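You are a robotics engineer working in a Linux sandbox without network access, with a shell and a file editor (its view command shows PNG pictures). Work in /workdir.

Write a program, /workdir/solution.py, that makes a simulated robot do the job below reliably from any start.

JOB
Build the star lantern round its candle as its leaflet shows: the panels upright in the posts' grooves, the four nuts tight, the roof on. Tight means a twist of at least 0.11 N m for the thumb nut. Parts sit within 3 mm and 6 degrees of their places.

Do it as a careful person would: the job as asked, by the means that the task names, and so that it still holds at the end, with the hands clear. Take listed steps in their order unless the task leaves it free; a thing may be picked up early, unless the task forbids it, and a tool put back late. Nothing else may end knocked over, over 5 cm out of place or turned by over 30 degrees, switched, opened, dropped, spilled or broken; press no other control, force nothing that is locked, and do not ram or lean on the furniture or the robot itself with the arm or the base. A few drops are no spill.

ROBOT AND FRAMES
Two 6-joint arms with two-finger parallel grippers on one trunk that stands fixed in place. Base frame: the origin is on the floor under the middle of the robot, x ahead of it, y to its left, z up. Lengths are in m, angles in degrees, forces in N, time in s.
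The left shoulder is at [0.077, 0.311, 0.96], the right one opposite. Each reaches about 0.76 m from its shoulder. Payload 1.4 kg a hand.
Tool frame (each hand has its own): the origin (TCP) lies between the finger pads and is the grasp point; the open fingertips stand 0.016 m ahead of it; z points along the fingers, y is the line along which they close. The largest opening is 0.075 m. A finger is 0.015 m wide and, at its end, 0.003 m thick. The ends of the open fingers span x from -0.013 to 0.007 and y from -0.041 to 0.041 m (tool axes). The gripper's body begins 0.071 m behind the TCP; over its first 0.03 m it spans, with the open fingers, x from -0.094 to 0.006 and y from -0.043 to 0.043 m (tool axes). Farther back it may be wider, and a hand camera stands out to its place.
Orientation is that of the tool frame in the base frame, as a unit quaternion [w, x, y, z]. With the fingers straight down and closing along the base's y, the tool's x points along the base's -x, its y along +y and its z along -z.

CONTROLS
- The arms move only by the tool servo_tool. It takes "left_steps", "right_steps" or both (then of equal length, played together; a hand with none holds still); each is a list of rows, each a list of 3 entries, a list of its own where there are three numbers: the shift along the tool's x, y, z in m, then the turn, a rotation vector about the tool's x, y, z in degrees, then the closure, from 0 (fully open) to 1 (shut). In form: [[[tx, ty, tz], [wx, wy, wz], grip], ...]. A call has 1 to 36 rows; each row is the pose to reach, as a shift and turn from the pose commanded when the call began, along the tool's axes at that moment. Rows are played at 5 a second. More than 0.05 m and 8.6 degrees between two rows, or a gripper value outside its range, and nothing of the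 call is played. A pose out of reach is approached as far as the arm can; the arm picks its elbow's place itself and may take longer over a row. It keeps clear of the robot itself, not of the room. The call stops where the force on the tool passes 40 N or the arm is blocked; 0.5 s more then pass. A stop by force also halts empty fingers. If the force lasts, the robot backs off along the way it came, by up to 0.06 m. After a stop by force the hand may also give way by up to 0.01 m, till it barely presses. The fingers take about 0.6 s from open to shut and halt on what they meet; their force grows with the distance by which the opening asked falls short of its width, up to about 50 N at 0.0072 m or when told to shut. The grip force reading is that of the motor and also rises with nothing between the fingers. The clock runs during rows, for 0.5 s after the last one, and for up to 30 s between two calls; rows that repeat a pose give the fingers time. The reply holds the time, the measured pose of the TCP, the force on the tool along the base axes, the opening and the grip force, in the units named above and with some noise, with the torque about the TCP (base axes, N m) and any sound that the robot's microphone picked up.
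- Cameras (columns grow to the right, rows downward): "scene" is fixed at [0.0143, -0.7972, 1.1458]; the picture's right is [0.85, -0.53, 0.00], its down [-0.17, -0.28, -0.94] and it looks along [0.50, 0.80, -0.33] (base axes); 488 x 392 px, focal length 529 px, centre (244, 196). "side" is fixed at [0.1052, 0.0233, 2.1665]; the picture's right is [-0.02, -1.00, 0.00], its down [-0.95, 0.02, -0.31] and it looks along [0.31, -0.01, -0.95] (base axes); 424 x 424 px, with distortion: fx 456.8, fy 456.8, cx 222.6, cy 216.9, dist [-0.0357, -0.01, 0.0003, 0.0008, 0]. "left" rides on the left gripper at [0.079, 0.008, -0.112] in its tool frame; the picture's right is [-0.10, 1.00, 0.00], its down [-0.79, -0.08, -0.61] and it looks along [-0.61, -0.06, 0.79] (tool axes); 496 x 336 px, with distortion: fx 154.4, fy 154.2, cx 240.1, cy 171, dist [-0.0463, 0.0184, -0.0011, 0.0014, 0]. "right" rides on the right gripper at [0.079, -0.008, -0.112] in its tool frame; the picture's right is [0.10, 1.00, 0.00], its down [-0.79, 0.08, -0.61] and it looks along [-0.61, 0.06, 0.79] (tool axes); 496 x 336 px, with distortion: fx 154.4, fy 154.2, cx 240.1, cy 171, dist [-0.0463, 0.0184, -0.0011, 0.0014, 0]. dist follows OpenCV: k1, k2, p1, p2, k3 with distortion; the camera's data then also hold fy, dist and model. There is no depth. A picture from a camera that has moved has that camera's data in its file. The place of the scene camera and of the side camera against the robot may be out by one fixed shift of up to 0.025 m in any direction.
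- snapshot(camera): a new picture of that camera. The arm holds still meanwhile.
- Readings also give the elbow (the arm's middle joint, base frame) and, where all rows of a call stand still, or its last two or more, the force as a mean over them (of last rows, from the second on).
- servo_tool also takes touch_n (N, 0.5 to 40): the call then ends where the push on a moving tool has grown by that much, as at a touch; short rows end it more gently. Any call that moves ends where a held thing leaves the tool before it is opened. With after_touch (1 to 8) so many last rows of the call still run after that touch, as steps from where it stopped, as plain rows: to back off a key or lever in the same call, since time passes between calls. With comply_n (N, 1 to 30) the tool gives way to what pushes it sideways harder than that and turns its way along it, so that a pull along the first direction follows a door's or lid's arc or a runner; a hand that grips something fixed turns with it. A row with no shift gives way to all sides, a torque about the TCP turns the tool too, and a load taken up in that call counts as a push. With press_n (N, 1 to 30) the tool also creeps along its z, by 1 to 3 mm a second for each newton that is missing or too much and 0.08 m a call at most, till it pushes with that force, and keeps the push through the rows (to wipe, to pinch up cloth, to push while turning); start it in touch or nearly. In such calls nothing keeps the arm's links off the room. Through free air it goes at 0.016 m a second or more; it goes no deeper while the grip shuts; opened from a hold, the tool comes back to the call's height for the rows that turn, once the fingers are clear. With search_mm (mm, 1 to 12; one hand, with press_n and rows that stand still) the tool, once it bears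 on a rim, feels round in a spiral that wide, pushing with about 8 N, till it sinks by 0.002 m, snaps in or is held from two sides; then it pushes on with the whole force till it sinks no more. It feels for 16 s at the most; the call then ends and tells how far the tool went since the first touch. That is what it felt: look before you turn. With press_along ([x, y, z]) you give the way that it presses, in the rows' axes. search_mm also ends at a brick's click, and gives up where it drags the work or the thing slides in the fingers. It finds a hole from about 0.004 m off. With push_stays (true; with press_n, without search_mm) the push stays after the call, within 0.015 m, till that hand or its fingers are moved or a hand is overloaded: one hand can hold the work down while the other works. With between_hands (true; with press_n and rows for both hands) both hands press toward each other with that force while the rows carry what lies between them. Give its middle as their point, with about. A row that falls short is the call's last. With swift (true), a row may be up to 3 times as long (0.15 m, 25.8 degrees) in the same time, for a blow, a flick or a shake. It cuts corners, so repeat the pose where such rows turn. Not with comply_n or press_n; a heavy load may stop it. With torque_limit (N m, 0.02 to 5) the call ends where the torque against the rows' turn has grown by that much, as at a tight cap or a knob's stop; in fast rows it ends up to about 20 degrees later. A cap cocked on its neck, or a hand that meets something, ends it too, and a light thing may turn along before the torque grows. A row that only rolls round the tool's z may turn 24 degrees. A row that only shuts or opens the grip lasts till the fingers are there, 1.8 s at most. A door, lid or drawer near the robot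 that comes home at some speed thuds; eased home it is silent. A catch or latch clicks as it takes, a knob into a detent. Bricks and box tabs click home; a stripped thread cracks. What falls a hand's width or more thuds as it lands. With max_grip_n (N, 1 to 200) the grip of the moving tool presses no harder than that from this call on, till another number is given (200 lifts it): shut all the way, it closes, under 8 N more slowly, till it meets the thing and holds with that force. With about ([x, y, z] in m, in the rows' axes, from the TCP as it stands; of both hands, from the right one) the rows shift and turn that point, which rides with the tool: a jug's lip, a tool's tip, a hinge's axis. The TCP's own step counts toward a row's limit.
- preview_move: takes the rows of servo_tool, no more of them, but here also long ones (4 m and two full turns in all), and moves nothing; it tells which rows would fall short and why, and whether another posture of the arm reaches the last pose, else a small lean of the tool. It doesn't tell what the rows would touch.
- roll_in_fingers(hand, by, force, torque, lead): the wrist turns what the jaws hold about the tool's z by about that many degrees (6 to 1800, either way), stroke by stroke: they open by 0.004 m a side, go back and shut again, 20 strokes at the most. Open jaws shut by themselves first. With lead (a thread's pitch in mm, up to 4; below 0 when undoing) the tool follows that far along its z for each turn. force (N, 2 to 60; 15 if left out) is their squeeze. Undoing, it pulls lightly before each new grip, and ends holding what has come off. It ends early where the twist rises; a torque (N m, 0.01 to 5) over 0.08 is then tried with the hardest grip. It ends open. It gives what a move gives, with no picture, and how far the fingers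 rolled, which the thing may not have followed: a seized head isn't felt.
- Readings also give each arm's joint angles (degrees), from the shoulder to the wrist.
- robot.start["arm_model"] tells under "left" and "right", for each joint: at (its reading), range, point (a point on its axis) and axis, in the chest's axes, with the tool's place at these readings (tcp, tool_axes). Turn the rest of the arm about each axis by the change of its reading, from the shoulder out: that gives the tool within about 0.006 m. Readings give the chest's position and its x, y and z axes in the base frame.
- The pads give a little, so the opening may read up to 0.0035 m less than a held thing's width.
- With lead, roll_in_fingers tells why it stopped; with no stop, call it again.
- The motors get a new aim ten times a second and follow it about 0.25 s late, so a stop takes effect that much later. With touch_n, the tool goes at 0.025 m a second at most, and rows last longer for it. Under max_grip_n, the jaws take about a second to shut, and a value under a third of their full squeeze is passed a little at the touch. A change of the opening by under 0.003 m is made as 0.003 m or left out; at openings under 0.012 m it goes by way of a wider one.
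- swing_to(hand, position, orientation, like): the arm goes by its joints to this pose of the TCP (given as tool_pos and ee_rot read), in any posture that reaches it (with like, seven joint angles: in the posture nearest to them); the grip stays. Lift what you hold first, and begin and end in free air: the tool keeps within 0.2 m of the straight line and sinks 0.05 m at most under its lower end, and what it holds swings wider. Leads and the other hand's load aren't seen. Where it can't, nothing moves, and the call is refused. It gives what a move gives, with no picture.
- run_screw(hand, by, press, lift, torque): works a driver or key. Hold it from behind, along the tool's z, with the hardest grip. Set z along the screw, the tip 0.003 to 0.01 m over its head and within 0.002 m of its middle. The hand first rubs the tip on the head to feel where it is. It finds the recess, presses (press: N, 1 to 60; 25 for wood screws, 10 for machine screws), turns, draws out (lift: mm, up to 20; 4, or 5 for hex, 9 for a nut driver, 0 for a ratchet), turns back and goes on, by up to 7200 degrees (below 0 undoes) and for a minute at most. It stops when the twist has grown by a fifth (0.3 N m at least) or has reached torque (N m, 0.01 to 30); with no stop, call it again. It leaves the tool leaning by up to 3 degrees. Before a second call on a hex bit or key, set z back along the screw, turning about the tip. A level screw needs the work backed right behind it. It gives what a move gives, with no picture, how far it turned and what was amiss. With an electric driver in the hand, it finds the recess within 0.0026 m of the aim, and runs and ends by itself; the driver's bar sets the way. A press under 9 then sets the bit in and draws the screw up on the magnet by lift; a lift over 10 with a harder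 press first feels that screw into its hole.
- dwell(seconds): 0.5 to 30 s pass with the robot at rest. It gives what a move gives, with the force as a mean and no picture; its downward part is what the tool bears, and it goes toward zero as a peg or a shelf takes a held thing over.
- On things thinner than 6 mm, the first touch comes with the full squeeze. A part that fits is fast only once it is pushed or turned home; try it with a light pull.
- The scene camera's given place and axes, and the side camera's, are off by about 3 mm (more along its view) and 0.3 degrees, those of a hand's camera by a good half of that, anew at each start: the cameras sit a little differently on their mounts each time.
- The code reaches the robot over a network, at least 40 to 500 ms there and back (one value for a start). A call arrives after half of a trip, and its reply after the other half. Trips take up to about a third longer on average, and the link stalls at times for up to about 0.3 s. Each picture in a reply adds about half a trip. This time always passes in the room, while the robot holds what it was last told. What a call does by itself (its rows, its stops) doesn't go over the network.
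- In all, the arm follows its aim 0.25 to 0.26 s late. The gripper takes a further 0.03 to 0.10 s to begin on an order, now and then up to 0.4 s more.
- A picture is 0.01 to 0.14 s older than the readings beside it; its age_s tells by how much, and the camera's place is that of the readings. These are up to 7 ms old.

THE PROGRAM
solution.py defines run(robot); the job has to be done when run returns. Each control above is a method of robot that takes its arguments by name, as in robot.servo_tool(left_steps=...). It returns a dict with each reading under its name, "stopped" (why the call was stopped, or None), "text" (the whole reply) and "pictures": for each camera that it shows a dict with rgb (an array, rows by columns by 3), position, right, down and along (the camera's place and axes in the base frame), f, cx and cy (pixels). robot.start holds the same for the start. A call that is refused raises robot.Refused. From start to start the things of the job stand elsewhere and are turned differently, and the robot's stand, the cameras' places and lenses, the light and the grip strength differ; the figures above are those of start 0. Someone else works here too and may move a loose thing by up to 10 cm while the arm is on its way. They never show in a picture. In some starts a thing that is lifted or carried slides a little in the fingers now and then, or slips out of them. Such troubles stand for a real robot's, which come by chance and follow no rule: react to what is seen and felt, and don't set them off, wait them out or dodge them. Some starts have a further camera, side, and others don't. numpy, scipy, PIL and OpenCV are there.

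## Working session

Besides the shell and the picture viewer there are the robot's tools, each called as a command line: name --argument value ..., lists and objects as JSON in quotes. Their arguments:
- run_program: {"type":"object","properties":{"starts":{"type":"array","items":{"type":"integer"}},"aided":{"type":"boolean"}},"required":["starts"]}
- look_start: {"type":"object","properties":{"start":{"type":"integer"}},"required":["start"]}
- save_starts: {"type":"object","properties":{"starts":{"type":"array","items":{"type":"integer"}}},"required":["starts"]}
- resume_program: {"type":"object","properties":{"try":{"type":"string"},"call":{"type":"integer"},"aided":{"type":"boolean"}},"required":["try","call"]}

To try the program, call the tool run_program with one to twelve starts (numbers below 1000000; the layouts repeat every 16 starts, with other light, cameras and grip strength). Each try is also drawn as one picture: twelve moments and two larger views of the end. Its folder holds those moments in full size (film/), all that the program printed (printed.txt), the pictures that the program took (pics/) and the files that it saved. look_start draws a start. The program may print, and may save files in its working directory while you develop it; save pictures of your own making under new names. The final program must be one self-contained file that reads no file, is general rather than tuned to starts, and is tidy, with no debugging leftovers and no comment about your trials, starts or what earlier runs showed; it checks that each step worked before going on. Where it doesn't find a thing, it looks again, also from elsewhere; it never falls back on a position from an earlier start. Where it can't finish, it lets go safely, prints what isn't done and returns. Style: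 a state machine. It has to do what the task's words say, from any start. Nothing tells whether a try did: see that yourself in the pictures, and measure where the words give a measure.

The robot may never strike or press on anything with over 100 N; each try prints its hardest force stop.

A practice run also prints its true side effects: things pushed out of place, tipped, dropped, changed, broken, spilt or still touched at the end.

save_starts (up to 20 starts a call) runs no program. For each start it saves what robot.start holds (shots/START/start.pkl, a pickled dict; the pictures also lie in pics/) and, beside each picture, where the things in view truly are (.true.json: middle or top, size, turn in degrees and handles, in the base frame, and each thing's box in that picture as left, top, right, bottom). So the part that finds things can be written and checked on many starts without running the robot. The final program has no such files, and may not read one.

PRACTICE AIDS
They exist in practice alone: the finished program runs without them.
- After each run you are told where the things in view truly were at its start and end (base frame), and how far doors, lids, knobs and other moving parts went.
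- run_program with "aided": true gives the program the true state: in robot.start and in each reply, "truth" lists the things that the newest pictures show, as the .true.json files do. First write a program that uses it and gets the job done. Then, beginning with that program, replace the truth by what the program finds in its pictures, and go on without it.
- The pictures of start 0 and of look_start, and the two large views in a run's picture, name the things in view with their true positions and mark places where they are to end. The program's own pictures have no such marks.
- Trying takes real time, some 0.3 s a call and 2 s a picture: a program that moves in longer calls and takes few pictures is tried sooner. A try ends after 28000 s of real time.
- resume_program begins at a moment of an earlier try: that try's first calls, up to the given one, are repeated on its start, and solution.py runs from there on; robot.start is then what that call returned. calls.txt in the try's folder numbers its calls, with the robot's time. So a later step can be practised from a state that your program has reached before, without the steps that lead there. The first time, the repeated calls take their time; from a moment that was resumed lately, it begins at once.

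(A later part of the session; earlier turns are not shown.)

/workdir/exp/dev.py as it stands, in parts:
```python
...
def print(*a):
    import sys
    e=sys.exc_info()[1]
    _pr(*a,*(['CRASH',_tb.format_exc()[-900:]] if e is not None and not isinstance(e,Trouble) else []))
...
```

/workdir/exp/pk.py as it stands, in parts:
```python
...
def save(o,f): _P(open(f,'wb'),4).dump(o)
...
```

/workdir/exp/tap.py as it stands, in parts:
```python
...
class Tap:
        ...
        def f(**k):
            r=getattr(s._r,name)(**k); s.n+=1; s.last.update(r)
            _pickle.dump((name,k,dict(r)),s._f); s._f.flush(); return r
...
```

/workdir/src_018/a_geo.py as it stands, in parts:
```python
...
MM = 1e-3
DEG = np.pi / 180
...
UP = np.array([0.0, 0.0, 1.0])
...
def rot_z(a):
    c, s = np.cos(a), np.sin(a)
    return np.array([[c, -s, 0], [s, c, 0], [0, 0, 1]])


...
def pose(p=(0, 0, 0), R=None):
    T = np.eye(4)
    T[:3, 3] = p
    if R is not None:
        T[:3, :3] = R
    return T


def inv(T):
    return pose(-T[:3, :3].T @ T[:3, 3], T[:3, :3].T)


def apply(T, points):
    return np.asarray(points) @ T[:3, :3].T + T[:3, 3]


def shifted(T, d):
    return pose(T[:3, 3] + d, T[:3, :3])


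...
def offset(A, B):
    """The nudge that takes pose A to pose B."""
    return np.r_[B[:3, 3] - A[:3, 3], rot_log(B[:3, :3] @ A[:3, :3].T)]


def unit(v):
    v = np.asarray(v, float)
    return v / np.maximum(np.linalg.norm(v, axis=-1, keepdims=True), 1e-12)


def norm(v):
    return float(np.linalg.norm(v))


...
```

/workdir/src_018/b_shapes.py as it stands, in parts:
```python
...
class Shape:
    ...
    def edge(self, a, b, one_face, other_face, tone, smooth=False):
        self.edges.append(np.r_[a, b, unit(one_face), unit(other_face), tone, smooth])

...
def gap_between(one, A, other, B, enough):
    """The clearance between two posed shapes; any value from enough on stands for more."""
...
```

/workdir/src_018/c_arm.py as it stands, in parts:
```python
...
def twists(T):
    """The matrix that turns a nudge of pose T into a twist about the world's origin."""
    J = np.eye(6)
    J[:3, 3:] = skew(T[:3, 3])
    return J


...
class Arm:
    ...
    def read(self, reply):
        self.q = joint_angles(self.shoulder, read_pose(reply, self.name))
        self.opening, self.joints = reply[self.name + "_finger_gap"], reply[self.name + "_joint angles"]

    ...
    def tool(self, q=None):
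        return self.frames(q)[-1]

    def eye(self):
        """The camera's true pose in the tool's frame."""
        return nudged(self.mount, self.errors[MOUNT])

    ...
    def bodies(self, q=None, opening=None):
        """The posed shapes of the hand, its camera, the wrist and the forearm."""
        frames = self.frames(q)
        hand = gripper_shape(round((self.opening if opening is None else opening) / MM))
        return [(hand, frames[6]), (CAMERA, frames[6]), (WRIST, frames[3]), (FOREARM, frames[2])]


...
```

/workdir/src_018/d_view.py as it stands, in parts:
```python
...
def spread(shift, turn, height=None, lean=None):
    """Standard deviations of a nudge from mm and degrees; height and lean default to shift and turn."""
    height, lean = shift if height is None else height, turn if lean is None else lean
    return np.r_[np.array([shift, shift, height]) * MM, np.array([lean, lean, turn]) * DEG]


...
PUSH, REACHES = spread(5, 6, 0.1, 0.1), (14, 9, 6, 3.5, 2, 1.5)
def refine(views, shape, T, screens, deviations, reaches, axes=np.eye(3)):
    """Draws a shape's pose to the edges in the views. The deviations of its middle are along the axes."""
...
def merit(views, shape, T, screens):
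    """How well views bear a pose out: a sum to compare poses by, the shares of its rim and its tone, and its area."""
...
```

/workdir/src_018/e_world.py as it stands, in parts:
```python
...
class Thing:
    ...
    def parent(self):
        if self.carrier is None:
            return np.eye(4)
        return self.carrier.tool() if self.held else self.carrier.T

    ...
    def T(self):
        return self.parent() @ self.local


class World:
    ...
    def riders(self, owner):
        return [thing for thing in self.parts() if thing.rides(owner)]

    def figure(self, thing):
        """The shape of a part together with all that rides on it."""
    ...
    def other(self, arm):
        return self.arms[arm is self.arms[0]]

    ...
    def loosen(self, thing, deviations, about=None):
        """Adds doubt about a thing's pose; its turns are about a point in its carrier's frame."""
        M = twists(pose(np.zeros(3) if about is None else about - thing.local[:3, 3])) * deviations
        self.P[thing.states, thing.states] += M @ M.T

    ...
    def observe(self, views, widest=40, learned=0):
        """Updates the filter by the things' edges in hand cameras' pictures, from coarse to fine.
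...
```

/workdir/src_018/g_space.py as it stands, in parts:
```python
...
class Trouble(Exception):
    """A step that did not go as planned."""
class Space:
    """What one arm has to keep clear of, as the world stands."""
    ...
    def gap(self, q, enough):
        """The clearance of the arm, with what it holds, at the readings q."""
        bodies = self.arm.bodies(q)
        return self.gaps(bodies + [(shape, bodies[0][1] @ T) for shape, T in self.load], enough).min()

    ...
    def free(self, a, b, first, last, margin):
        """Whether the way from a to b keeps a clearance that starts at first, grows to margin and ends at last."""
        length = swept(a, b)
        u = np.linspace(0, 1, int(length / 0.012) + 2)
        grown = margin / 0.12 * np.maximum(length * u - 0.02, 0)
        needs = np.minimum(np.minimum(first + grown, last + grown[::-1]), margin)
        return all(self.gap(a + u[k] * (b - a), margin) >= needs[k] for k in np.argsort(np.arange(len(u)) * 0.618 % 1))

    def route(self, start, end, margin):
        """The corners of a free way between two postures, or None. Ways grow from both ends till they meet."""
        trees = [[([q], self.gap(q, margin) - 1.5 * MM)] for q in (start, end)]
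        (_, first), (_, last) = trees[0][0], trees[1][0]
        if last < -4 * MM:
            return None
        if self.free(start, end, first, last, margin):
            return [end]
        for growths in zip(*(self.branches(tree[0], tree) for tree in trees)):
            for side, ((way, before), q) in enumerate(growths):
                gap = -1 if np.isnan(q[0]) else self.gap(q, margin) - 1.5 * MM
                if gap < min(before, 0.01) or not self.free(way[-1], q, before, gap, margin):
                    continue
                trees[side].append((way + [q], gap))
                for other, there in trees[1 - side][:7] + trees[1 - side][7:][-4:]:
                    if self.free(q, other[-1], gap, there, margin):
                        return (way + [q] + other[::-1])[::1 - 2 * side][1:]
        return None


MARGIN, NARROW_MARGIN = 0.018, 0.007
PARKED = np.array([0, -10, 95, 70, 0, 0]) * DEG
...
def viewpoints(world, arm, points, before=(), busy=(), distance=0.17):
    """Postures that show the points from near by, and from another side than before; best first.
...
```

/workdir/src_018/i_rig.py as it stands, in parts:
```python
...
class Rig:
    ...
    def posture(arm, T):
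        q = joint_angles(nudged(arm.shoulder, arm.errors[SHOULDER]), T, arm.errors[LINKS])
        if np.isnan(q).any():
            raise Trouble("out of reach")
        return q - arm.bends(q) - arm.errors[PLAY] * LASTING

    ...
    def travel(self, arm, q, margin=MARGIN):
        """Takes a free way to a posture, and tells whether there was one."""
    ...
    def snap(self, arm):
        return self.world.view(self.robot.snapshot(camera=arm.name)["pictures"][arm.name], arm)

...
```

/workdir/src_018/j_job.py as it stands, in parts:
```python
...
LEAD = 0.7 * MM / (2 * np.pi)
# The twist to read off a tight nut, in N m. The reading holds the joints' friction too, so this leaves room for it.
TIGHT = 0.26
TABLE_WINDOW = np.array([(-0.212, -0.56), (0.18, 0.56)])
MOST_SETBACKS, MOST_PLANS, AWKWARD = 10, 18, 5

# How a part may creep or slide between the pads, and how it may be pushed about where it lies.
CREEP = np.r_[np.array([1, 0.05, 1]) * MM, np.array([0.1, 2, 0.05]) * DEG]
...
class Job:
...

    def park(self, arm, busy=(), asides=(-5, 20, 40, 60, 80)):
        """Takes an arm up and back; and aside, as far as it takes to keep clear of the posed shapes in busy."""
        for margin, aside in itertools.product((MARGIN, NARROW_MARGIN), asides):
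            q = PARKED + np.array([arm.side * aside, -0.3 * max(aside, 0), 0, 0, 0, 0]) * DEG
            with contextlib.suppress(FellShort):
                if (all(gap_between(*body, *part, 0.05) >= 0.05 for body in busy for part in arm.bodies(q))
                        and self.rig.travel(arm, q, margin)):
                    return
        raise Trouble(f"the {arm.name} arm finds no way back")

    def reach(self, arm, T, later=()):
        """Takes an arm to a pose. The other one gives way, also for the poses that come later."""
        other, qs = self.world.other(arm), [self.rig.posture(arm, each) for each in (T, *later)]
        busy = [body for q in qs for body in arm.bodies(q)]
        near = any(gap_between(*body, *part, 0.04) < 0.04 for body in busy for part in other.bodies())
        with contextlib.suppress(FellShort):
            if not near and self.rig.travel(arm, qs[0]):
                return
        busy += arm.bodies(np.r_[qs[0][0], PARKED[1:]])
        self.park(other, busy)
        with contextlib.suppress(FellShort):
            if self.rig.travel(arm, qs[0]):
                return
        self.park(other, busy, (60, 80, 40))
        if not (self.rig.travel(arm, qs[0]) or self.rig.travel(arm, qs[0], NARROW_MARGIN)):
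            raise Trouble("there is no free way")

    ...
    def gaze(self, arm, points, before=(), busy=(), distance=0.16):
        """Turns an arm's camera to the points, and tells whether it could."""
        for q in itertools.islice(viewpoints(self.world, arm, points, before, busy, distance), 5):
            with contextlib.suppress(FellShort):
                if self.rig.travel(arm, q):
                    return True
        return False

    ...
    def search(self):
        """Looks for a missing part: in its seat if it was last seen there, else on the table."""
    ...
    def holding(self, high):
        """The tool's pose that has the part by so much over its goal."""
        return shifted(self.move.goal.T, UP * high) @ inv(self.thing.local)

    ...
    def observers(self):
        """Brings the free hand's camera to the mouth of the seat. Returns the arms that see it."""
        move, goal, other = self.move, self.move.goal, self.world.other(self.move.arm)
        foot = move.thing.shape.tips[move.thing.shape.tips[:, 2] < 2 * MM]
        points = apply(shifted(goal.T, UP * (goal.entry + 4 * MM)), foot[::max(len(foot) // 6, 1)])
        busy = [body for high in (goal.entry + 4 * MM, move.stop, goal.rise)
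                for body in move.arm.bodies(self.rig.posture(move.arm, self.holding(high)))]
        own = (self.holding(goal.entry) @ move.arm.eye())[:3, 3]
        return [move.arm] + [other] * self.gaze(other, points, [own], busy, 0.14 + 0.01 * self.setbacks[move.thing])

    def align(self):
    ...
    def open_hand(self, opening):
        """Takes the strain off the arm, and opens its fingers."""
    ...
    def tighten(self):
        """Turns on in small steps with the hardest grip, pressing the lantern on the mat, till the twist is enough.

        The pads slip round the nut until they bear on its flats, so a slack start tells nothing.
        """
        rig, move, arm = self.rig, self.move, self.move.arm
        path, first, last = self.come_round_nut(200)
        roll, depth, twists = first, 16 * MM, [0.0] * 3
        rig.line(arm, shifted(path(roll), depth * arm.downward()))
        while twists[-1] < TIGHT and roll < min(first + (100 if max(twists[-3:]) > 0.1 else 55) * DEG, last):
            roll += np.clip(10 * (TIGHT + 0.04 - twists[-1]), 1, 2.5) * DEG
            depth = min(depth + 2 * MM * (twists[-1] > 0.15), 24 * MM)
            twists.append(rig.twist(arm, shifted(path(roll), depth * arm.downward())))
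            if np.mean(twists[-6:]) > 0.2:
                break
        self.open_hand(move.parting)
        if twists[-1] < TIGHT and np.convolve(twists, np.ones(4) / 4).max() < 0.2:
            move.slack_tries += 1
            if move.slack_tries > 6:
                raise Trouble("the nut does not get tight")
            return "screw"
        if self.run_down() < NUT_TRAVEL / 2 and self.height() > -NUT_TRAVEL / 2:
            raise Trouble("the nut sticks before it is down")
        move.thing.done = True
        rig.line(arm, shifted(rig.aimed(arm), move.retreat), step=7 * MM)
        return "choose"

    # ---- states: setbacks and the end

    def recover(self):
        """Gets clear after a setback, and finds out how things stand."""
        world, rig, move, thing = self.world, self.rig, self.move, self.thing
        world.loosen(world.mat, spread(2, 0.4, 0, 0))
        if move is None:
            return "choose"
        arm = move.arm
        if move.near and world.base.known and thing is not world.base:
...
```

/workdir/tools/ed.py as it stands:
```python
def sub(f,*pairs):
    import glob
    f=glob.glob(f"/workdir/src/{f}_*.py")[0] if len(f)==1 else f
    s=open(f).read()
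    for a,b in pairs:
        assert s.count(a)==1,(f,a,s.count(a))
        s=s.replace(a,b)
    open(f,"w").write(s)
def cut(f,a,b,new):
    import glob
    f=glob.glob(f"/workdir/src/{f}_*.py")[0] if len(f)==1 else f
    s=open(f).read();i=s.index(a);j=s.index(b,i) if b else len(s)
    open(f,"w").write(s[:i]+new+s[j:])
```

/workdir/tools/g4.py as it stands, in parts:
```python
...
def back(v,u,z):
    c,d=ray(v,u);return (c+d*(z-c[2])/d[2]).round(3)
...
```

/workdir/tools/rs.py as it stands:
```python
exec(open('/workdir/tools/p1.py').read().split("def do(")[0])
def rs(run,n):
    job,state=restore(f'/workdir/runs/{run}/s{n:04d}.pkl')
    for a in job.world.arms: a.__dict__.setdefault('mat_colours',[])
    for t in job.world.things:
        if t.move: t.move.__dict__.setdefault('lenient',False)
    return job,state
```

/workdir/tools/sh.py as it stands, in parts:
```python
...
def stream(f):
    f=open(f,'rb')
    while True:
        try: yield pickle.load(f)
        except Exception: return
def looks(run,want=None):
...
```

```bash
cd /workdir; export OMP_NUM_THREADS=1 OPENBLAS_NUM_THREADS=1; cat > /tmp/a.py <<'E'
exec(open('/workdir/tools/rs.py').read())
import re
out=[]
for d in sorted(glob.glob('/workdir/runs/018_*'))[:12]:
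    for l in open(d+'/out.txt'):
        p=l.split()
        if l[0]=='#' and p[4:6]==['align','panel']:
            job,state=rs(d.split('/')[-1],int(p[0][1:]));w=job.world
            if state!='align': continue
            move=job.move;goal=move.goal;other=w.other(move.arm)
            foot = move.thing.shape.tips[move.thing.shape.tips[:, 2] < 2 * MM]
            points = apply(shifted(goal.T, UP * (goal.entry + 4 * MM)), foot[::max(len(foot) // 6, 1)])
            busy = [body for high in (goal.entry + 4 * MM, move.stop, goal.rise) for body in move.arm.bodies(job.rig.posture(move.arm, job.holding(high)))]
            own = (job.holding(goal.entry) @ move.arm.eye())[:3, 3]
            o=f'{d[-2:]} {p[0]}'
            for before in ([own],[own,apply(goal.T@pose(R=rot_z(np.pi))@inv(goal.T),own)],[own]+[apply(goal.T,np.array([x,0,.19])) for x in(-.14,.14)]):
                q=next(viewpoints(w,other,points,before,busy,.14),None)
                if q is None: o+=' none';continue
                e=(other.tool(q)@other.eye())[:3,3]-points.mean(0)
                o+=f' | {np.degrees(np.arcsin(abs(unit(e)@goal.T[:3,1]))):3.0f} d{norm(e)*1e3:.0f} el{np.degrees(np.arcsin(unit(e)[2])):.0f}'
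            print(o)
E
timeout 560 python /tmp/a.py
```

```text
80 #333 |  36 d189 el15 |  36 d189 el15 |  40 d189 el15
80 #372 |  56 d224 el15 |  56 d224 el15 |  56 d224 el15
80 #412 |  15 d161 el12 |  15 d161 el12 |  51 d224 el16
80 #451 |  27 d161 el34 |  12 d140 el11 |  47 d140 el34
82 #352 |  65 d224 el25 |  65 d224 el25 |  65 d224 el25
82 #400 |   9 d224 el30 |  16 d224 el24 |  38 d266 el33
82 #441 |  47 d201 el34 |  47 d201 el34 |  47 d201 el34
82 #495 |   8 d161 el24 |   8 d161 el24 |  42 d224 el16
83 #345 |   7 d224 el30 |   7 d224 el30 |  73 d266 el15
83 #401 |  62 d268 el24 |  62 d268 el24 |  62 d268 el24
83 #452 |  50 d198 el33 |  50 d198 el33 |  50 d198 el33
83 #498 |  26 d247 el26 |   7 d189 el14 |  64 d266 el25
84 #354 |   7 d224 el30 |  15 d224 el14 |  73 d266 el15
84 #399 |  61 d268 el24 |  61 d268 el24 |  61 d268 el24
84 #441 |  15 d189 el12 |  15 d189 el12 |  38 d224 el16
84 #479 |  34 d161 el16 |  34 d161 el16 |  47 d189 el34
85 #405 |   6 d224 el30 |   6 d224 el30 |  67 d266 el17
85 #452 |  61 d269 el24 |  61 d269 el24 |  61 d269 el24
85 #498 |  14 d189 el11 |  14 d189 el11 |  37 d224 el16
85 #548 |  35 d161 el16 |  35 d161 el16 |  64 d189 el21
86 #371 |   6 d224 el30 |   6 d224 el30 |  72 d266 el15
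86 #408 |  61 d268 el24 |  61 d268 el24 |  61 d268 el24
86 #447 |  14 d189 el12 |  14 d189 el12 |  73 d224 el11
86 #483 |  35 d161 el16 |  35 d161 el16 |  48 d189 el34
87 #386 |  14 d224 el19 |  15 d189 el1 |  61 d266 el15
87 #426 |  54 d224 el16 |  54 d224 el16 |  64 d274 el15
87 #472 |  46 d220 el17 |  46 d220 el17 |  46 d220 el17
87 #520 |  41 d189 el34 |  29 d140 el11 |  55 d161 el34
89 #323 |   5 d224 el30 |   5 d224 el30 |  72 d266 el15
89 #367 |  22 d266 el37 |  27 d266 el19 |  71 d266 el15
89 #409 |  49 d224 el16 |  49 d224 el16 |  72 d224 el11
89 #467 |  37 d161 el16 |  37 d161 el16 |  49 d189 el34
89 #509 |  34 d224 el44 |  26 d266 el21 |  58 d224 el15
92 #381 |  18 d224 el24 |   9 d224 el12 |  68 d266 el17
92 #422 |  68 d256 el22 |  68 d256 el22 |  68 d256 el22
92 #463 |  63 d189 el11 |  63 d189 el11 |  63 d189 el11
92 #505 |  13 d189 el27 |  40 d189 el16 |  45 d224 el34
93 #360 |  20 d224 el24 |  20 d224 el24 |  57 d322 el22
93 #403 |  68 d252 el21 |  68 d252 el21 |  68 d252 el21
93 #449 |   8 d161 el14 |   8 d161 el14 |  74 d266 el15
93 #492 |  56 d224 el28 |  56 d224 el28 |  56 d224 el28
94 #419 |  18 d224 el34 |  29 d224 el16 |  60 d266 el25
94 #461 |  13 d140 el-4 |  13 d140 el-4 |  60 d224 el6
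94 #490 |  14 d140 el-4 |  14 d140 el-4 |  63 d224 el25
94 #548 |  35 d140 el16 |  35 d140 el16 |  65 d189 el21
94 #589 |  47 d224 el33 |  14 d224 el25 |  71 d224 el19
95 #347 |   8 d224 el30 |  32 d266 el16 |  68 d266 el17
95 #395 |  61 d270 el25 |  61 d270 el25 |  61 d270 el25
95 #437 |  15 d189 el12 |  15 d189 el12 |  38 d224 el16
95 #475 |  34 d161 el16 |  34 d161 el16 |  47 d161 el34
```

```bash
cd /workdir; export OMP_NUM_THREADS=1 OPENBLAS_NUM_THREADS=1; cat > /tmp/e.py <<'E'
exec(open('/workdir/tools/ed.py').read())
sub('j',('''        """Brings the free hand's camera to the mouth of the seat. Returns the arms that see it."""
''','''        """Brings the free hand's camera to the mouth of the seat. Returns the arms that see it.

        It shuns the side of the holding hand's own camera, and those from which a panel shows only its edge.
        """
'''),('''        own = (self.holding(goal.entry) @ move.arm.eye())[:3, 3]
        return [move.arm] + [other] * self.gaze(other, points, [own], busy, 0.14 + 0.01 * self.setbacks[move.thing])
''','''        shunned = [(self.holding(goal.entry) @ move.arm.eye())[:3, 3]]
        if move.thing.kind == "panel":
            shunned += list(apply(goal.T, np.array([(-0.14, 0, 0.19), (0.14, 0, 0.19)])))
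        return [move.arm] + [other] * self.gaze(other, points, shunned, busy, 0.14 + 0.01 * self.setbacks[move.thing])
'''),('''        roll, depth, twists = first, 16 * MM, [0.0] * 3
''','''        roll, depth, twists, tight = first, 16 * MM, [0.0] * 3, False
'''),('''        while twists[-1] < TIGHT and roll < min(''','''        while roll < min('''),
('''            if np.mean(twists[-6:]) > 0.2:
                break
        self.open_hand(move.parting)
        if twists[-1] < TIGHT and np.convolve(twists, np.ones(4) / 4).max() < 0.2:
''','''            tight = tight or twists[-1] >= TIGHT or np.mean(twists[-4:]) >= STEADY_TIGHT
            if tight and (not 0.14 < twists[-1] < TIGHT or np.mean(twists[-6:]) > STEADY_TIGHT):
                break
        self.open_hand(move.parting)
        self.trace_spin(roll - first)
        if not tight:
'''),('''# The twist to read off a tight nut, in N m. The reading holds the joints' friction too, so this leaves room for it.
TIGHT = 0.26
''','''# The twist to read off a tight nut, in N m, once or as a mean. These leave room for the joints' friction.
TIGHT, STEADY_TIGHT = 0.26, 0.2
'''),('''    # ---- states: setbacks and the end
''','''    def trace_spin(self, most):
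        """The lantern may have spun round with the nut, by up to so much. Finds out how far."""
        world, base, axis = self.world, self.world.base, self.move.goal.T[:3, 3]
        views, shape, screens = [self.rig.snap(self.move.arm)], world.figure(base), world.screens(*world.riders(base))
        poses = [refine(views, shape, pose(axis, rot_z(-spin)) @ shifted(base.T, -axis), screens, PUSH, REACHES[1:])
                 for spin in np.arange(0, most + 3 * DEG, 6 * DEG)]
        base.local = inv(base.parent()) @ max(poses, key=lambda T: merit(views, shape, T, screens).total)
        world.loosen(base, spread(2, 2, 0, 0))
        world.observe(views, 3)

    # ---- states: setbacks and the end
'''))
E
python /tmp/e.py; cat > /tmp/a.py <<'E'
exec(open('/workdir/tools/rs.py').read())
exec(open('/workdir/tools/sh.py').read().split("if __name__")[0].split("\n",2)[2])
import re,copy
for d in sorted(glob.glob('/workdir/runs/018_*'))[int(sys.argv[1])::2]:
    run=d.split('/')[-1];L=open(d+'/out.txt').read().split('\n');jobs=[]
    for i,l in enumerate(L):
        p=l.split()
        if l[:1]=='#' and p[4]=='tighten':
            n=next(int(re.search(r'look#(\d+)',x)[1]) for x in L[i:] if 'look#' in x);jobs.append((int(p[0][1:]),n))
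    V={e[0]:e for e in looks(run,{n for _,n in jobs})}
    for s,n in jobs:
        job,state=rs(run,s);w=job.world;_,v,things,_,_=V[n];T0=things[1][1];o=f'{run[-2:]} {n}';t0=time.process_time()
        w.observe=lambda *a:None;job.rig.snap=lambda arm:v
        w.mat.local=things[0][1]
        for spin in(0,15,50,85):
            w.base.local=inv(w.mat.T)@T0;ax=job.move.goal.T[:3,3]+[.001,-.001,0]
            w.base.local=inv(w.mat.T)@pose(ax,rot_z(spin*DEG))@shifted(T0,-ax)
            job.trace_spin(100*DEG);e=offset(T0,w.base.T);o+=f' | {norm(e[:2])*1e3:.1f} {np.degrees(e[5]):.1f}'
        print(o,f'm{merit([v],w.figure(w.base),T0,w.screens(*w.riders(w.base))).total:.0f} {(time.process_time()-t0)/4:.1f}s',flush=True)
E
(timeout 560 python /tmp/a.py 0 > /tmp/o0 2>&1 & timeout 560 python /tmp/a.py 1 > /tmp/o1 2>&1; wait); cat /tmp/o0 /tmp/o1
```

```text
80 642 | 0.1 -0.0 | 0.1 -0.0 | 0.1 -0.0 | 0.1 -0.0 m217 1.7s
80 799 | 0.3 0.0 | 0.3 0.0 | 0.3 -0.0 | 0.3 -0.0 m427 2.0s
80 976 | 0.2 -0.0 | 0.2 -0.0 | 0.2 -0.0 | 0.2 -0.0 m261 2.1s
80 1123 | 0.0 0.0 | 0.0 0.0 | 0.0 0.0 | 0.0 0.0 m437 2.6s
83 677 | 0.2 -0.0 | 0.2 -0.0 | 0.1 -0.0 | 0.1 -0.0 m188 1.9s
83 813 | 0.1 0.0 | 0.1 0.0 | 0.1 0.0 | 0.1 0.0 m324 2.1s
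83 955 | 0.0 -0.1 | 0.0 -0.1 | 0.0 -0.1 | 0.0 -0.1 m454 2.3s
83 1089 | 0.2 -0.1 | 0.1 -0.1 | 0.1 -0.1 | 0.1 -0.1 m420 2.4s
85 714 | 0.0 -0.0 | 0.0 -0.0 | 0.0 -0.0 | 0.0 -0.0 m358 1.9s
85 852 | 0.1 -0.0 | 0.1 -0.0 | 0.1 -0.0 | 0.1 -0.0 m468 2.1s
85 976 | 0.2 0.1 | 0.2 0.1 | 0.2 0.1 | 0.2 0.1 m224 2.1s
85 1132 | 0.1 -0.1 | 0.1 -0.0 | 0.1 -0.0 | 0.1 -0.1 m279 2.2s
87 700 | 0.1 -0.1 | 0.1 -0.0 | 0.1 -0.0 | 0.1 -0.1 m275 2.0s
87 823 | 0.2 -0.2 | 0.2 -0.2 | 0.2 -0.2 | 0.2 -0.2 m407 2.3s
87 950 | 0.2 -0.1 | 0.2 -0.1 | 0.2 -0.1 | 0.2 -0.1 m429 2.2s
87 1113 | 0.2 -0.1 | 0.2 -0.1 | 0.2 -0.1 | 0.2 -0.1 m299 2.5s
92 687 | 0.2 -0.0 | 0.2 -0.0 | 0.2 -0.2 | 0.2 -0.0 m97 1.7s
92 820 | 0.1 -0.0 | 0.1 -0.0 | 0.1 -0.0 | 0.1 -0.0 m212 1.9s
92 950 | 0.1 0.0 | 0.1 0.0 | 0.1 0.0 | 0.1 0.0 m471 2.2s
92 1097 | 0.2 -0.0 | 0.2 -0.0 | 0.2 -0.0 | 0.2 -0.0 m442 2.2s
94 761 | 0.2 -0.1 | 0.2 -0.0 | 0.1 -0.0 | 0.2 -0.0 m228 1.7s
94 1053 | 0.1 0.0 | 0.1 0.0 | 0.1 -0.0 | 0.1 -0.0 m258 1.9s
94 1206 | 0.2 0.0 | 0.2 0.0 | 0.2 0.0 | 0.2 0.0 m375 2.3s
94 1351 | 0.1 -0.0 | 0.1 -0.0 | 0.1 -0.0 | 0.1 -0.0 m370 2.4s
82 698 | 0.1 -0.1 | 0.1 -0.1 | 0.1 -0.1 | 0.1 -0.1 m451 2.1s
82 867 | 0.0 0.0 | 0.0 0.0 | 0.0 -0.0 | 0.0 0.0 m251 1.9s
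82 1024 | 0.0 0.0 | 0.1 0.0 | 0.0 0.0 | 0.0 0.0 m178 2.0s
82 1161 | 0.1 -0.0 | 0.1 -0.0 | 0.1 -0.0 | 0.1 -0.0 m488 2.5s
84 666 | 0.2 -0.0 | 0.2 -0.0 | 0.2 -0.0 | 0.2 -0.0 m204 1.8s
84 813 | 0.3 0.1 | 0.3 0.1 | 0.3 0.1 | 0.3 0.1 m291 2.2s
84 941 | 0.2 0.0 | 0.3 0.0 | 0.3 0.0 | 0.3 0.0 m359 2.4s
84 1127 | 0.0 -0.0 | 0.0 -0.1 | 0.0 -0.0 | 0.0 -0.1 m441 2.5s
86 654 | 0.1 0.0 | 0.1 0.0 | 0.1 0.0 | 0.1 0.0 m241 1.8s
86 774 | 0.0 -0.1 | 0.1 -0.1 | 0.1 -0.1 | 0.1 -0.1 m476 1.9s
86 905 | 0.2 -0.0 | 0.2 -0.0 | 0.2 -0.0 | 0.1 -0.0 m387 2.0s
86 1048 | 0.0 -0.0 | 0.0 -0.0 | 0.0 -0.0 | 0.0 -0.0 m276 2.0s
89 676 | 0.1 -0.1 | 0.1 -0.1 | 0.1 -0.1 | 0.1 -0.1 m461 2.2s
89 811 | 0.2 0.1 | 0.2 0.1 | 0.2 0.1 | 0.2 0.1 m267 2.0s
89 1083 | 0.1 -0.1 | 0.1 -0.1 | 0.1 -0.1 | 0.1 -0.0 m272 2.1s
89 1227 | 0.3 -0.1 | 0.3 -0.1 | 0.3 -0.1 | 0.2 -0.1 m367 2.7s
93 663 | 0.1 -0.0 | 0.1 -0.0 | 0.1 -0.0 | 0.1 -0.0 m201 1.8s
93 782 | 0.1 -0.0 | 0.1 -0.0 | 0.1 -0.0 | 0.1 -0.0 m459 2.2s
93 994 | 0.1 0.0 | 0.1 0.0 | 0.1 0.0 | 0.1 0.0 m104 2.1s
93 1283 | 0.1 -0.1 | 0.0 -0.1 | 0.0 -0.1 | 0.0 -0.1 m386 2.0s
95 654 | 0.0 -0.1 | 0.1 -0.1 | 0.1 -0.1 | 0.1 0.0 m423 2.0s
95 797 | 0.1 -0.1 | 0.1 0.1 | 0.1 -0.1 | 0.1 -0.1 m265 2.1s
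95 938 | 0.1 -0.0 | 0.0 -0.0 | 0.0 -0.0 | 0.1 -0.0 m291 2.0s
95 1075 | 0.3 -0.1 | 0.3 -0.1 | 0.3 -0.1 | 0.3 -0.1 m335 2.4s
```

```bash
cd /workdir; export OMP_NUM_THREADS=1 OPENBLAS_NUM_THREADS=1; cat > /tmp/e.py <<'E'
exec(open('/workdir/tools/ed.py').read())
sub('j',('''            tight = tight or twists[-1] >= TIGHT or np.mean(twists[-4:]) >= STEADY_TIGHT
            if tight and (not 0.14 < twists[-1] < TIGHT or np.mean(twists[-6:]) > STEADY_TIGHT):
                break
''','''            tight = tight or twists[-1] >= TIGHT or np.mean(twists[-4:]) >= STEADY_TIGHT
            gives_way = twists[-1] < 0.14
            if twists[-1] >= TIGHT or tight and (gives_way or np.mean(twists[-6:]) > STEADY_TIGHT):
                break
'''))
E
python /tmp/e.py; python tools/calls.py 018_start94 222 242 | cut -c1-120; cat > /tmp/a.py <<'E'
exec(open('/workdir/tools/rs.py').read())
for run,n in(('018_start94',225),('017_start73',278)):
  fs=sorted(glob.glob(f'/workdir/runs/{run}/s*.pkl'));print([int(f[-8:-4]) for f in fs if abs(int(f[-8:-4])-n)<16])
  for m in [int(f[-8:-4]) for f in fs if 0<=int(f[-8:-4])-n<12]:
    job,state=rs(run,m);w=job.world;L,R=w.arms
    print(run,m,state,np.degrees(L.q).round(),np.degrees(R.q).round(),'gaps',Space(w,L).gap(L.q,.05).round(4),Space(w,R).gap(R.q,.05).round(4),Space(w,R,alone=True).gap(R.q,.05).round(4))
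    for aside in(-5,20,40,60,80):
        q = PARKED + np.array([R.side * aside, -0.3 * max(aside, 0), 0, 0, 0, 0]) * DEG
        print(aside,[Space(w,R).route(R.q,q,mg) is not None for mg in(MARGIN,NARROW_MARGIN)],end=' ')
    print(Space(w,L).route(L.q,PARKED,MARGIN) is not None)
E
python /tmp/a.py
```

```text
222 t=521.5 servo l n26 p[531.4, 8.9, 841.5] gap25.7 g0.0 F[-2.7, 1.3, 0.5]
223 t=0.0 snaps l
224 t=527.5 servo l n24 p[458.1, 34.7, 853.2] gap25.7 g0.0 F[-2.7, 1.5, -0.5]
225 t=0.0 snaps l
226 t=529.9 servo l n1 p[459.0, 34.1, 852.6] gap31.9 g0.0 F[-0.9, 0.2, 0.5]
227 t=534.4 servo l n22 p[491.9, 71.9, 876.0] gap31.9 g0.0 F[-3.7, 1.5, -1.6] left hand out of reach, approached as far 
228 t=535.6 servo r n36 p[257.4, 150.8, 863.1] gap13.9 g0.1 F[-1.2, -1.3, 0.4] right hand out of reach, approached as fa
229 t=537.0 servo r n36 p[257.4, 150.8, 863.1] gap13.9 g0.0 F[-1.1, -1.1, -0.1] right hand out of reach, approached as f
230 t=538.3 servo r n36 p[257.4, 150.8, 863.1] gap13.9 g0.1 F[-0.9, -1.2, 0.8] right hand out of reach, approached as fa
231 t=539.6 servo r n36 p[257.4, 150.8, 863.1] gap13.9 g0.1 F[0.3, -0.5, -0.2] right hand out of reach, approached as fa
232 t=541.1 servo r n36 p[257.4, 150.8, 863.1] gap13.9 g0.1 F[-1.7, -0.8, 0.2] right hand out of reach, approached as fa
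233 t=550.3 swing l n0 p[491.7, 71.6, 875.5] gap31.9 g0.0 F[-3.3, 1.5, -0.5]
234 t=553.6 servo l n13 p[530.5, 7.7, 837.5] gap31.9 g0.0 F[5.2, -3.1, 1.3]
235 t=0.0 snaps l
236 t=558.0 servo l n15 p[517.5, 145.4, 849.3] gap31.9 g0.1 F[-3.7, 1.5, -0.7]
237 t=0.0 snaps l
238 t=560.3 servo l n1 p[517.6, 145.6, 849.4] gap31.9 g0.0 F[-1.6, 0.5, 0.5]
239 t=565.5 servo l n27 p[509.7, 99.2, 877.5] gap31.9 g0.2 F[-4.0, 2.2, -1.4] left hand out of reach, approached as far 
240 t=566.3 swing r n0 p[257.2, 151.2, 863.3] gap13.9 g0.0 F[0.7, 0.2, -1.5]
241 t=567.2 servo r n22 p[257.5, 151.0, 863.1] gap13.9 g0.0 F[0.3, 0.2, -0.3] right hand out of reach, approached as far
242 t=574.4 servo r n31 p[306.7, -391.1, 1087.8] gap13.9 g0.0 F[-0.6, 0.1, -1.1]
[216, 221, 225, 232, 237]
018_start94 225 take [-29.  40.  80.  41.  25.  46.] [ 71.  30. 101.  11.   6. -32.] gaps 0.0258 0.0273 0.0277
-5 [True, False] 20 [True, False] 40 [True, False] 60 [True, False] 80 [True, False] True
018_start94 232 choose [-27.  53.  51.  65.  -3. -17.] [ 71.  30. 101.  11.   6. -32.] gaps 0.0242 0.0278 0.0278
-5 [True, False] 20 [True, False] 40 [True, False] 60 [True, False] 80 [True, False] True
[269, 274, 278, 290]
017_start73 278 take [-19.  33.  92.  20.   1.   7.] [ 71.  30. 100.  13.   8. -37.] gaps 0.0227 0.0308 0.0308
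-5 [True, False] 20 [True, False] 40 [True, False] 60 [True, False] 80 [True, False] True
```

```bash
cd /workdir; export OMP_NUM_THREADS=1 OPENBLAS_NUM_THREADS=1; cat > /tmp/a.py <<'E'
exec(open('/workdir/tools/sh.py').read().split("if __name__")[0])
for d in sorted(glob.glob('/workdir/runs/018_*')):
    o=[]
    for n,e in enumerate(stream(d+'/log.pkl')):
        if n and any('reach' in k for k in e[2]):
            k=[k for k in e[2] if 'reach' in k][0]
            o.append(f'{n}{k[0]}')
            if d.endswith('94') and n in(227,228,241): print(e[2]['text'][-700:],'\n',k,e[2][k])
    print(d[-2:],*o)
E
python /tmp/a.py
```

```text
80
82
83
84
85
86
87
89
92
93
s: [27.3, 52.5, 0.0, 51.3, 64.7, 92.7, 16.7]
left_elbow: [0.2639, 0.1949, 1.1212]
left hand out of reach, approached as far as the arm can: row 19 (row 19: the arm would meet the other arm; short by 0.003 m and 3.0 degrees)
right_tool_pos: [0.2574, 0.1508, 0.8631]
right_ee_rot: [-0.322, 0.727, -0.603, -0.059]
right_contact_force: [-0.9, -0.9, 0.0]
right_moment: [-0.04, 0.0, 0.01]
right_finger_gap: 0.0139
right_grip_force: 0.1
right_joint angles: [71.2, 29.8, 0.0, 101.4, 11.1, 96.4, -31.7]
right_elbow: [0.1089, -0.1569, 1.1889]
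left joints allow a turn about the tool's z of: [0.0, -100.0]
chest position: [-0.0001, 0.0001, 0.9602]
chest axes: [[1.0, 0.0, 0.0], [0.0, 1.0, 0.0], [0.0, 0.0, 1.0]] 
 left hand out of reach, approached as far as the arm can row 19 (row 19: the arm would meet the other arm; short by 0.003 m and 3.0 degrees)
: [27.3, 52.5, 0.0, 51.3, 64.7, 92.7, 16.7]
left_elbow: [0.2639, 0.1949, 1.1212]
right_tool_pos: [0.2574, 0.1508, 0.8631]
right_ee_rot: [-0.322, 0.727, -0.603, -0.059]
right_contact_force: [-1.2, -1.3, 0.4]
right_moment: [-0.01, 0.03, -0.03]
right_finger_gap: 0.0139
right_grip_force: 0.1
right_joint angles: [71.2, 29.8, 0.0, 101.4, 11.1, 96.4, -31.7]
right_elbow: [0.1089, -0.1569, 1.1889]
right hand out of reach, approached as far as the arm can: row 1 (row 1: the arm would meet the other arm; short by 0.013 m and 0.0 degrees)
right joints allow a turn about the tool's z of: [0.0, -70.0]
chest position: [-0.0001, 0.0001, 0.9602]
chest axes: [[1.0, 0.0, 0.0], [0.0, 1.0, 0.0], [0.0, 0.0, 1.0]] 
 right hand out of reach, approached as far as the arm can row 1 (row 1: the arm would meet the other arm; short by 0.013 m and 0.0 degrees)
es: [24.8, 54.9, 0.0, 46.3, 71.8, 80.0, -54.8]
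left_elbow: [0.2738, 0.201, 1.112]
right_tool_pos: [0.2575, 0.151, 0.8631]
right_ee_rot: [-0.322, 0.728, -0.603, -0.059]
right_contact_force: [0.3, 0.2, -0.3]
right_moment: [-0.01, -0.03, -0.01]
right_finger_gap: 0.0139
right_grip_force: 0.0
right_joint angles: [71.2, 29.8, 0.0, 101.3, 11.1, 96.4, -31.7]
right_elbow: [0.1089, -0.1569, 1.1889]
right hand out of reach, approached as far as the arm can: row 1 (row 1: the arm would meet the other arm; short by 0.004 m and 1.0 degrees)
right joints allow a turn about the tool's z of: [0.0, -70.0]
chest position: [-0.0001, 0.0001, 0.9602]
chest axes: [[1.0, 0.0, 0.0], [0.0, 1.0, 0.0], [0.0, 0.0, 1.0]] 
 right hand out of reach, approached as far as the arm can row 1 (row 1: the arm would meet the other arm; short by 0.004 m and 1.0 degrees)
94 227l 228r 229r 230r 231r 232r 239l 241r
95
```

```bash
cd /workdir; export OMP_NUM_THREADS=1 OPENBLAS_NUM_THREADS=1; cat > /tmp/e.py <<'E'
exec(open('/workdir/tools/ed.py').read())
cut('j','    def park(self','    def reach(self','''    def go_back(self, arm, busy=(), asides=ASIDES):
        """Takes an arm up and back, and as far aside as it takes to keep clear of the posed shapes in busy."""
        for margin, aside in itertools.product((MARGIN, NARROW_MARGIN), asides):
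            q = PARKED + np.array([arm.side * aside, -0.3 * max(aside, 0), 0, 0, 0, 0]) * DEG
            with contextlib.suppress(FellShort):
                if (all(gap_between(*body, *part, 0.05) >= 0.05 for body in busy for part in arm.bodies(q))
                        and self.rig.travel(arm, q, margin)):
                    return True
        return False

    def park(self, arm, busy=(), asides=ASIDES):
        """Sends an arm back. If it finds no way, the other one goes first."""
        if not self.go_back(arm, busy, asides):
            self.go_back(self.world.other(arm))
            if not self.go_back(arm, busy, asides):
                raise Trouble(f"the {arm.name} arm finds no way back")

''')
sub('j',('''MOST_SETBACKS, MOST_PLANS, AWKWARD = 10, 18, 5
''','''MOST_SETBACKS, MOST_PLANS, AWKWARD = 10, 18, 5
ASIDES = (-5, 20, 40, 60, 80)
'''))
sub('g',('''needs = np.minimum(np.minimum(first + grown, last + grown[::-1]), margin)''','''needs = np.minimum(np.minimum(first + grown, last + grown[::-1]), margin) - 1e-6'''),
('''if gap < min(before, 0.01) or not''','''if gap < min(before, 0.01) - 1e-6 or not'''))
E
python /tmp/e.py; cat > /tmp/a.py <<'E'
exec(open('/workdir/tools/rs.py').read())
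job,state=rs('018_start94',225);w=job.world;L,R=w.arms
for aside in(-5,20,40,60,80):
    q = PARKED + np.array([R.side * aside, -0.3 * max(aside, 0), 0, 0, 0, 0]) * DEG
    print(aside,[Space(w,R).route(R.q,q,mg) is not None for mg in(MARGIN,NARROW_MARGIN)],end=' ')
from PIL import Image
ims=[np.array(Image.open(f'/workdir/runs/017_start{n}/film.png').convert('RGB'))[600:] for n in(76,78)]
Image.fromarray(np.vstack(ims)).save('/workdir/o.png')
E
python /tmp/a.py; grep -E "DROP|setback" runs/017_start76/out.txt | head -5;  grep -E "DROP|setback" runs/017_start78/out.txt | head -8
```

```text
-5 [True, True] 20 [True, True] 40 [True, True] 60 [True, True] 80 [True, True] DROP ('panel', 3, 0.75) [449 49 909]
setback in carry: the left hand is empty
setback in search: a panel is nowhere to be seen
setback in search: a panel is nowhere to be seen
setback in search: a panel is nowhere to be seen
DROP ('cup', 0, 0.5) [405 57 862]
setback in carry: the left hand is empty
setback in insert: the cup does not go in
DROP ('frame', 0, 0.8) [412 96 921]
setback in carry: the right hand is empty
setback in search: a frame is nowhere to be seen
setback in search: a frame is nowhere to be seen
setback in inspect: the frame is not where it was
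```

View /workdir/o.png

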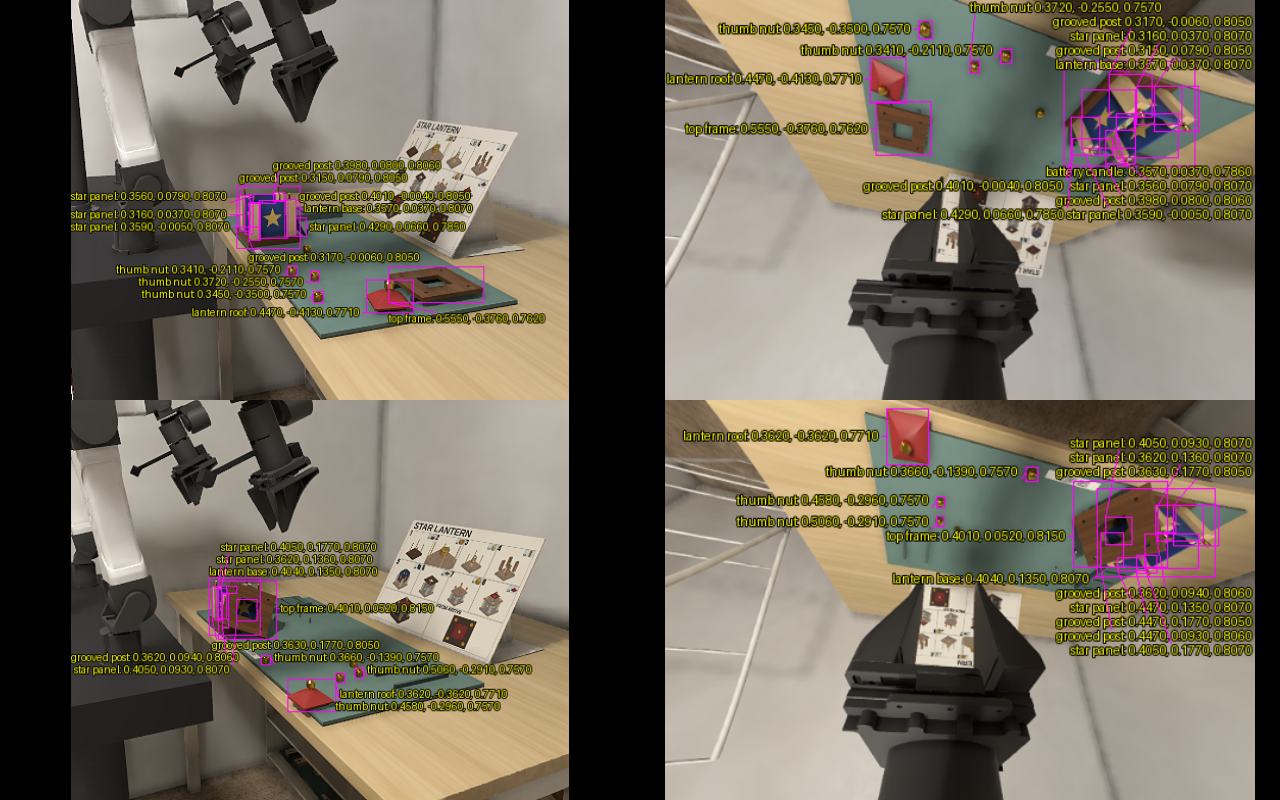

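```bash
cd /workdir; export OMP_NUM_THREADS=1 OPENBLAS_NUM_THREADS=1; grep -n "panel" src/b_shapes.py; sed -n '/def panel_shape/,/^def /p' src/b_shapes.py; for r in runs/016* runs/017*; do awk -v r=$r '/take panel/{t=$0} /T:panel\[/{match($0,/tilt[0-9]+ z/);x=substr($0,RSTART+4,RLENGTH-6)+0; if(x>20 && t!=last){print r, substr(t,1,12), substr(t,index(t,"take"),90), "true", x; last=t}}' $r/out.txt; done
```

```text
148:    """The panels' rack and the frame's rails, which are fixed to the mat."""
191:def panel_shape():
279:          "post": post_shape(), "panel": panel_shape(), "frame": frame_shape(), "nut": nut_shape(),
def panel_shape():
    s = Shape()
    s.prism(rect(36, 2), 0, 80, BLUE)
    star = [((9.7 if i % 2 else 25) * np.sin(i * np.pi / 5), 40.5 + (9.7 if i % 2 else 25) * np.cos(i * np.pi / 5))
            for i in range(11)]
    for y in (-2, 2):
        for (x0, z0), (x1, z1) in zip(star, star[1:]):
            s.edge([x0, y, z0], [x1, y, z1], [0, y, 0], [0, y, 0], BLUE)
    return s.close()


def frame_shape():
runs/017_start71 #434 t=963 r take panel left seat=1 at[527 348 794] tilt1 yaw91 tool 7/6 slant0 open16 stop0 c0 true 104
runs/017_start71 #461 t=1025  take panel left seat=0 at[457 249 761] tilt76 yaw29 tool 10/66 slant0 open75 stop37 c9 true 104
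runs/017_start73 #530 t=1125  take panel left seat=0 at[603 261 793] tilt1 yaw92 tool 23/24 slant0 open75 stop35 c5 true 82
runs/017_start73 #559 t=1190  take panel left seat=2 at[545 120 762] tilt97 yaw141 tool 29/70 slant0 open75 stop61 c21 true 82
```

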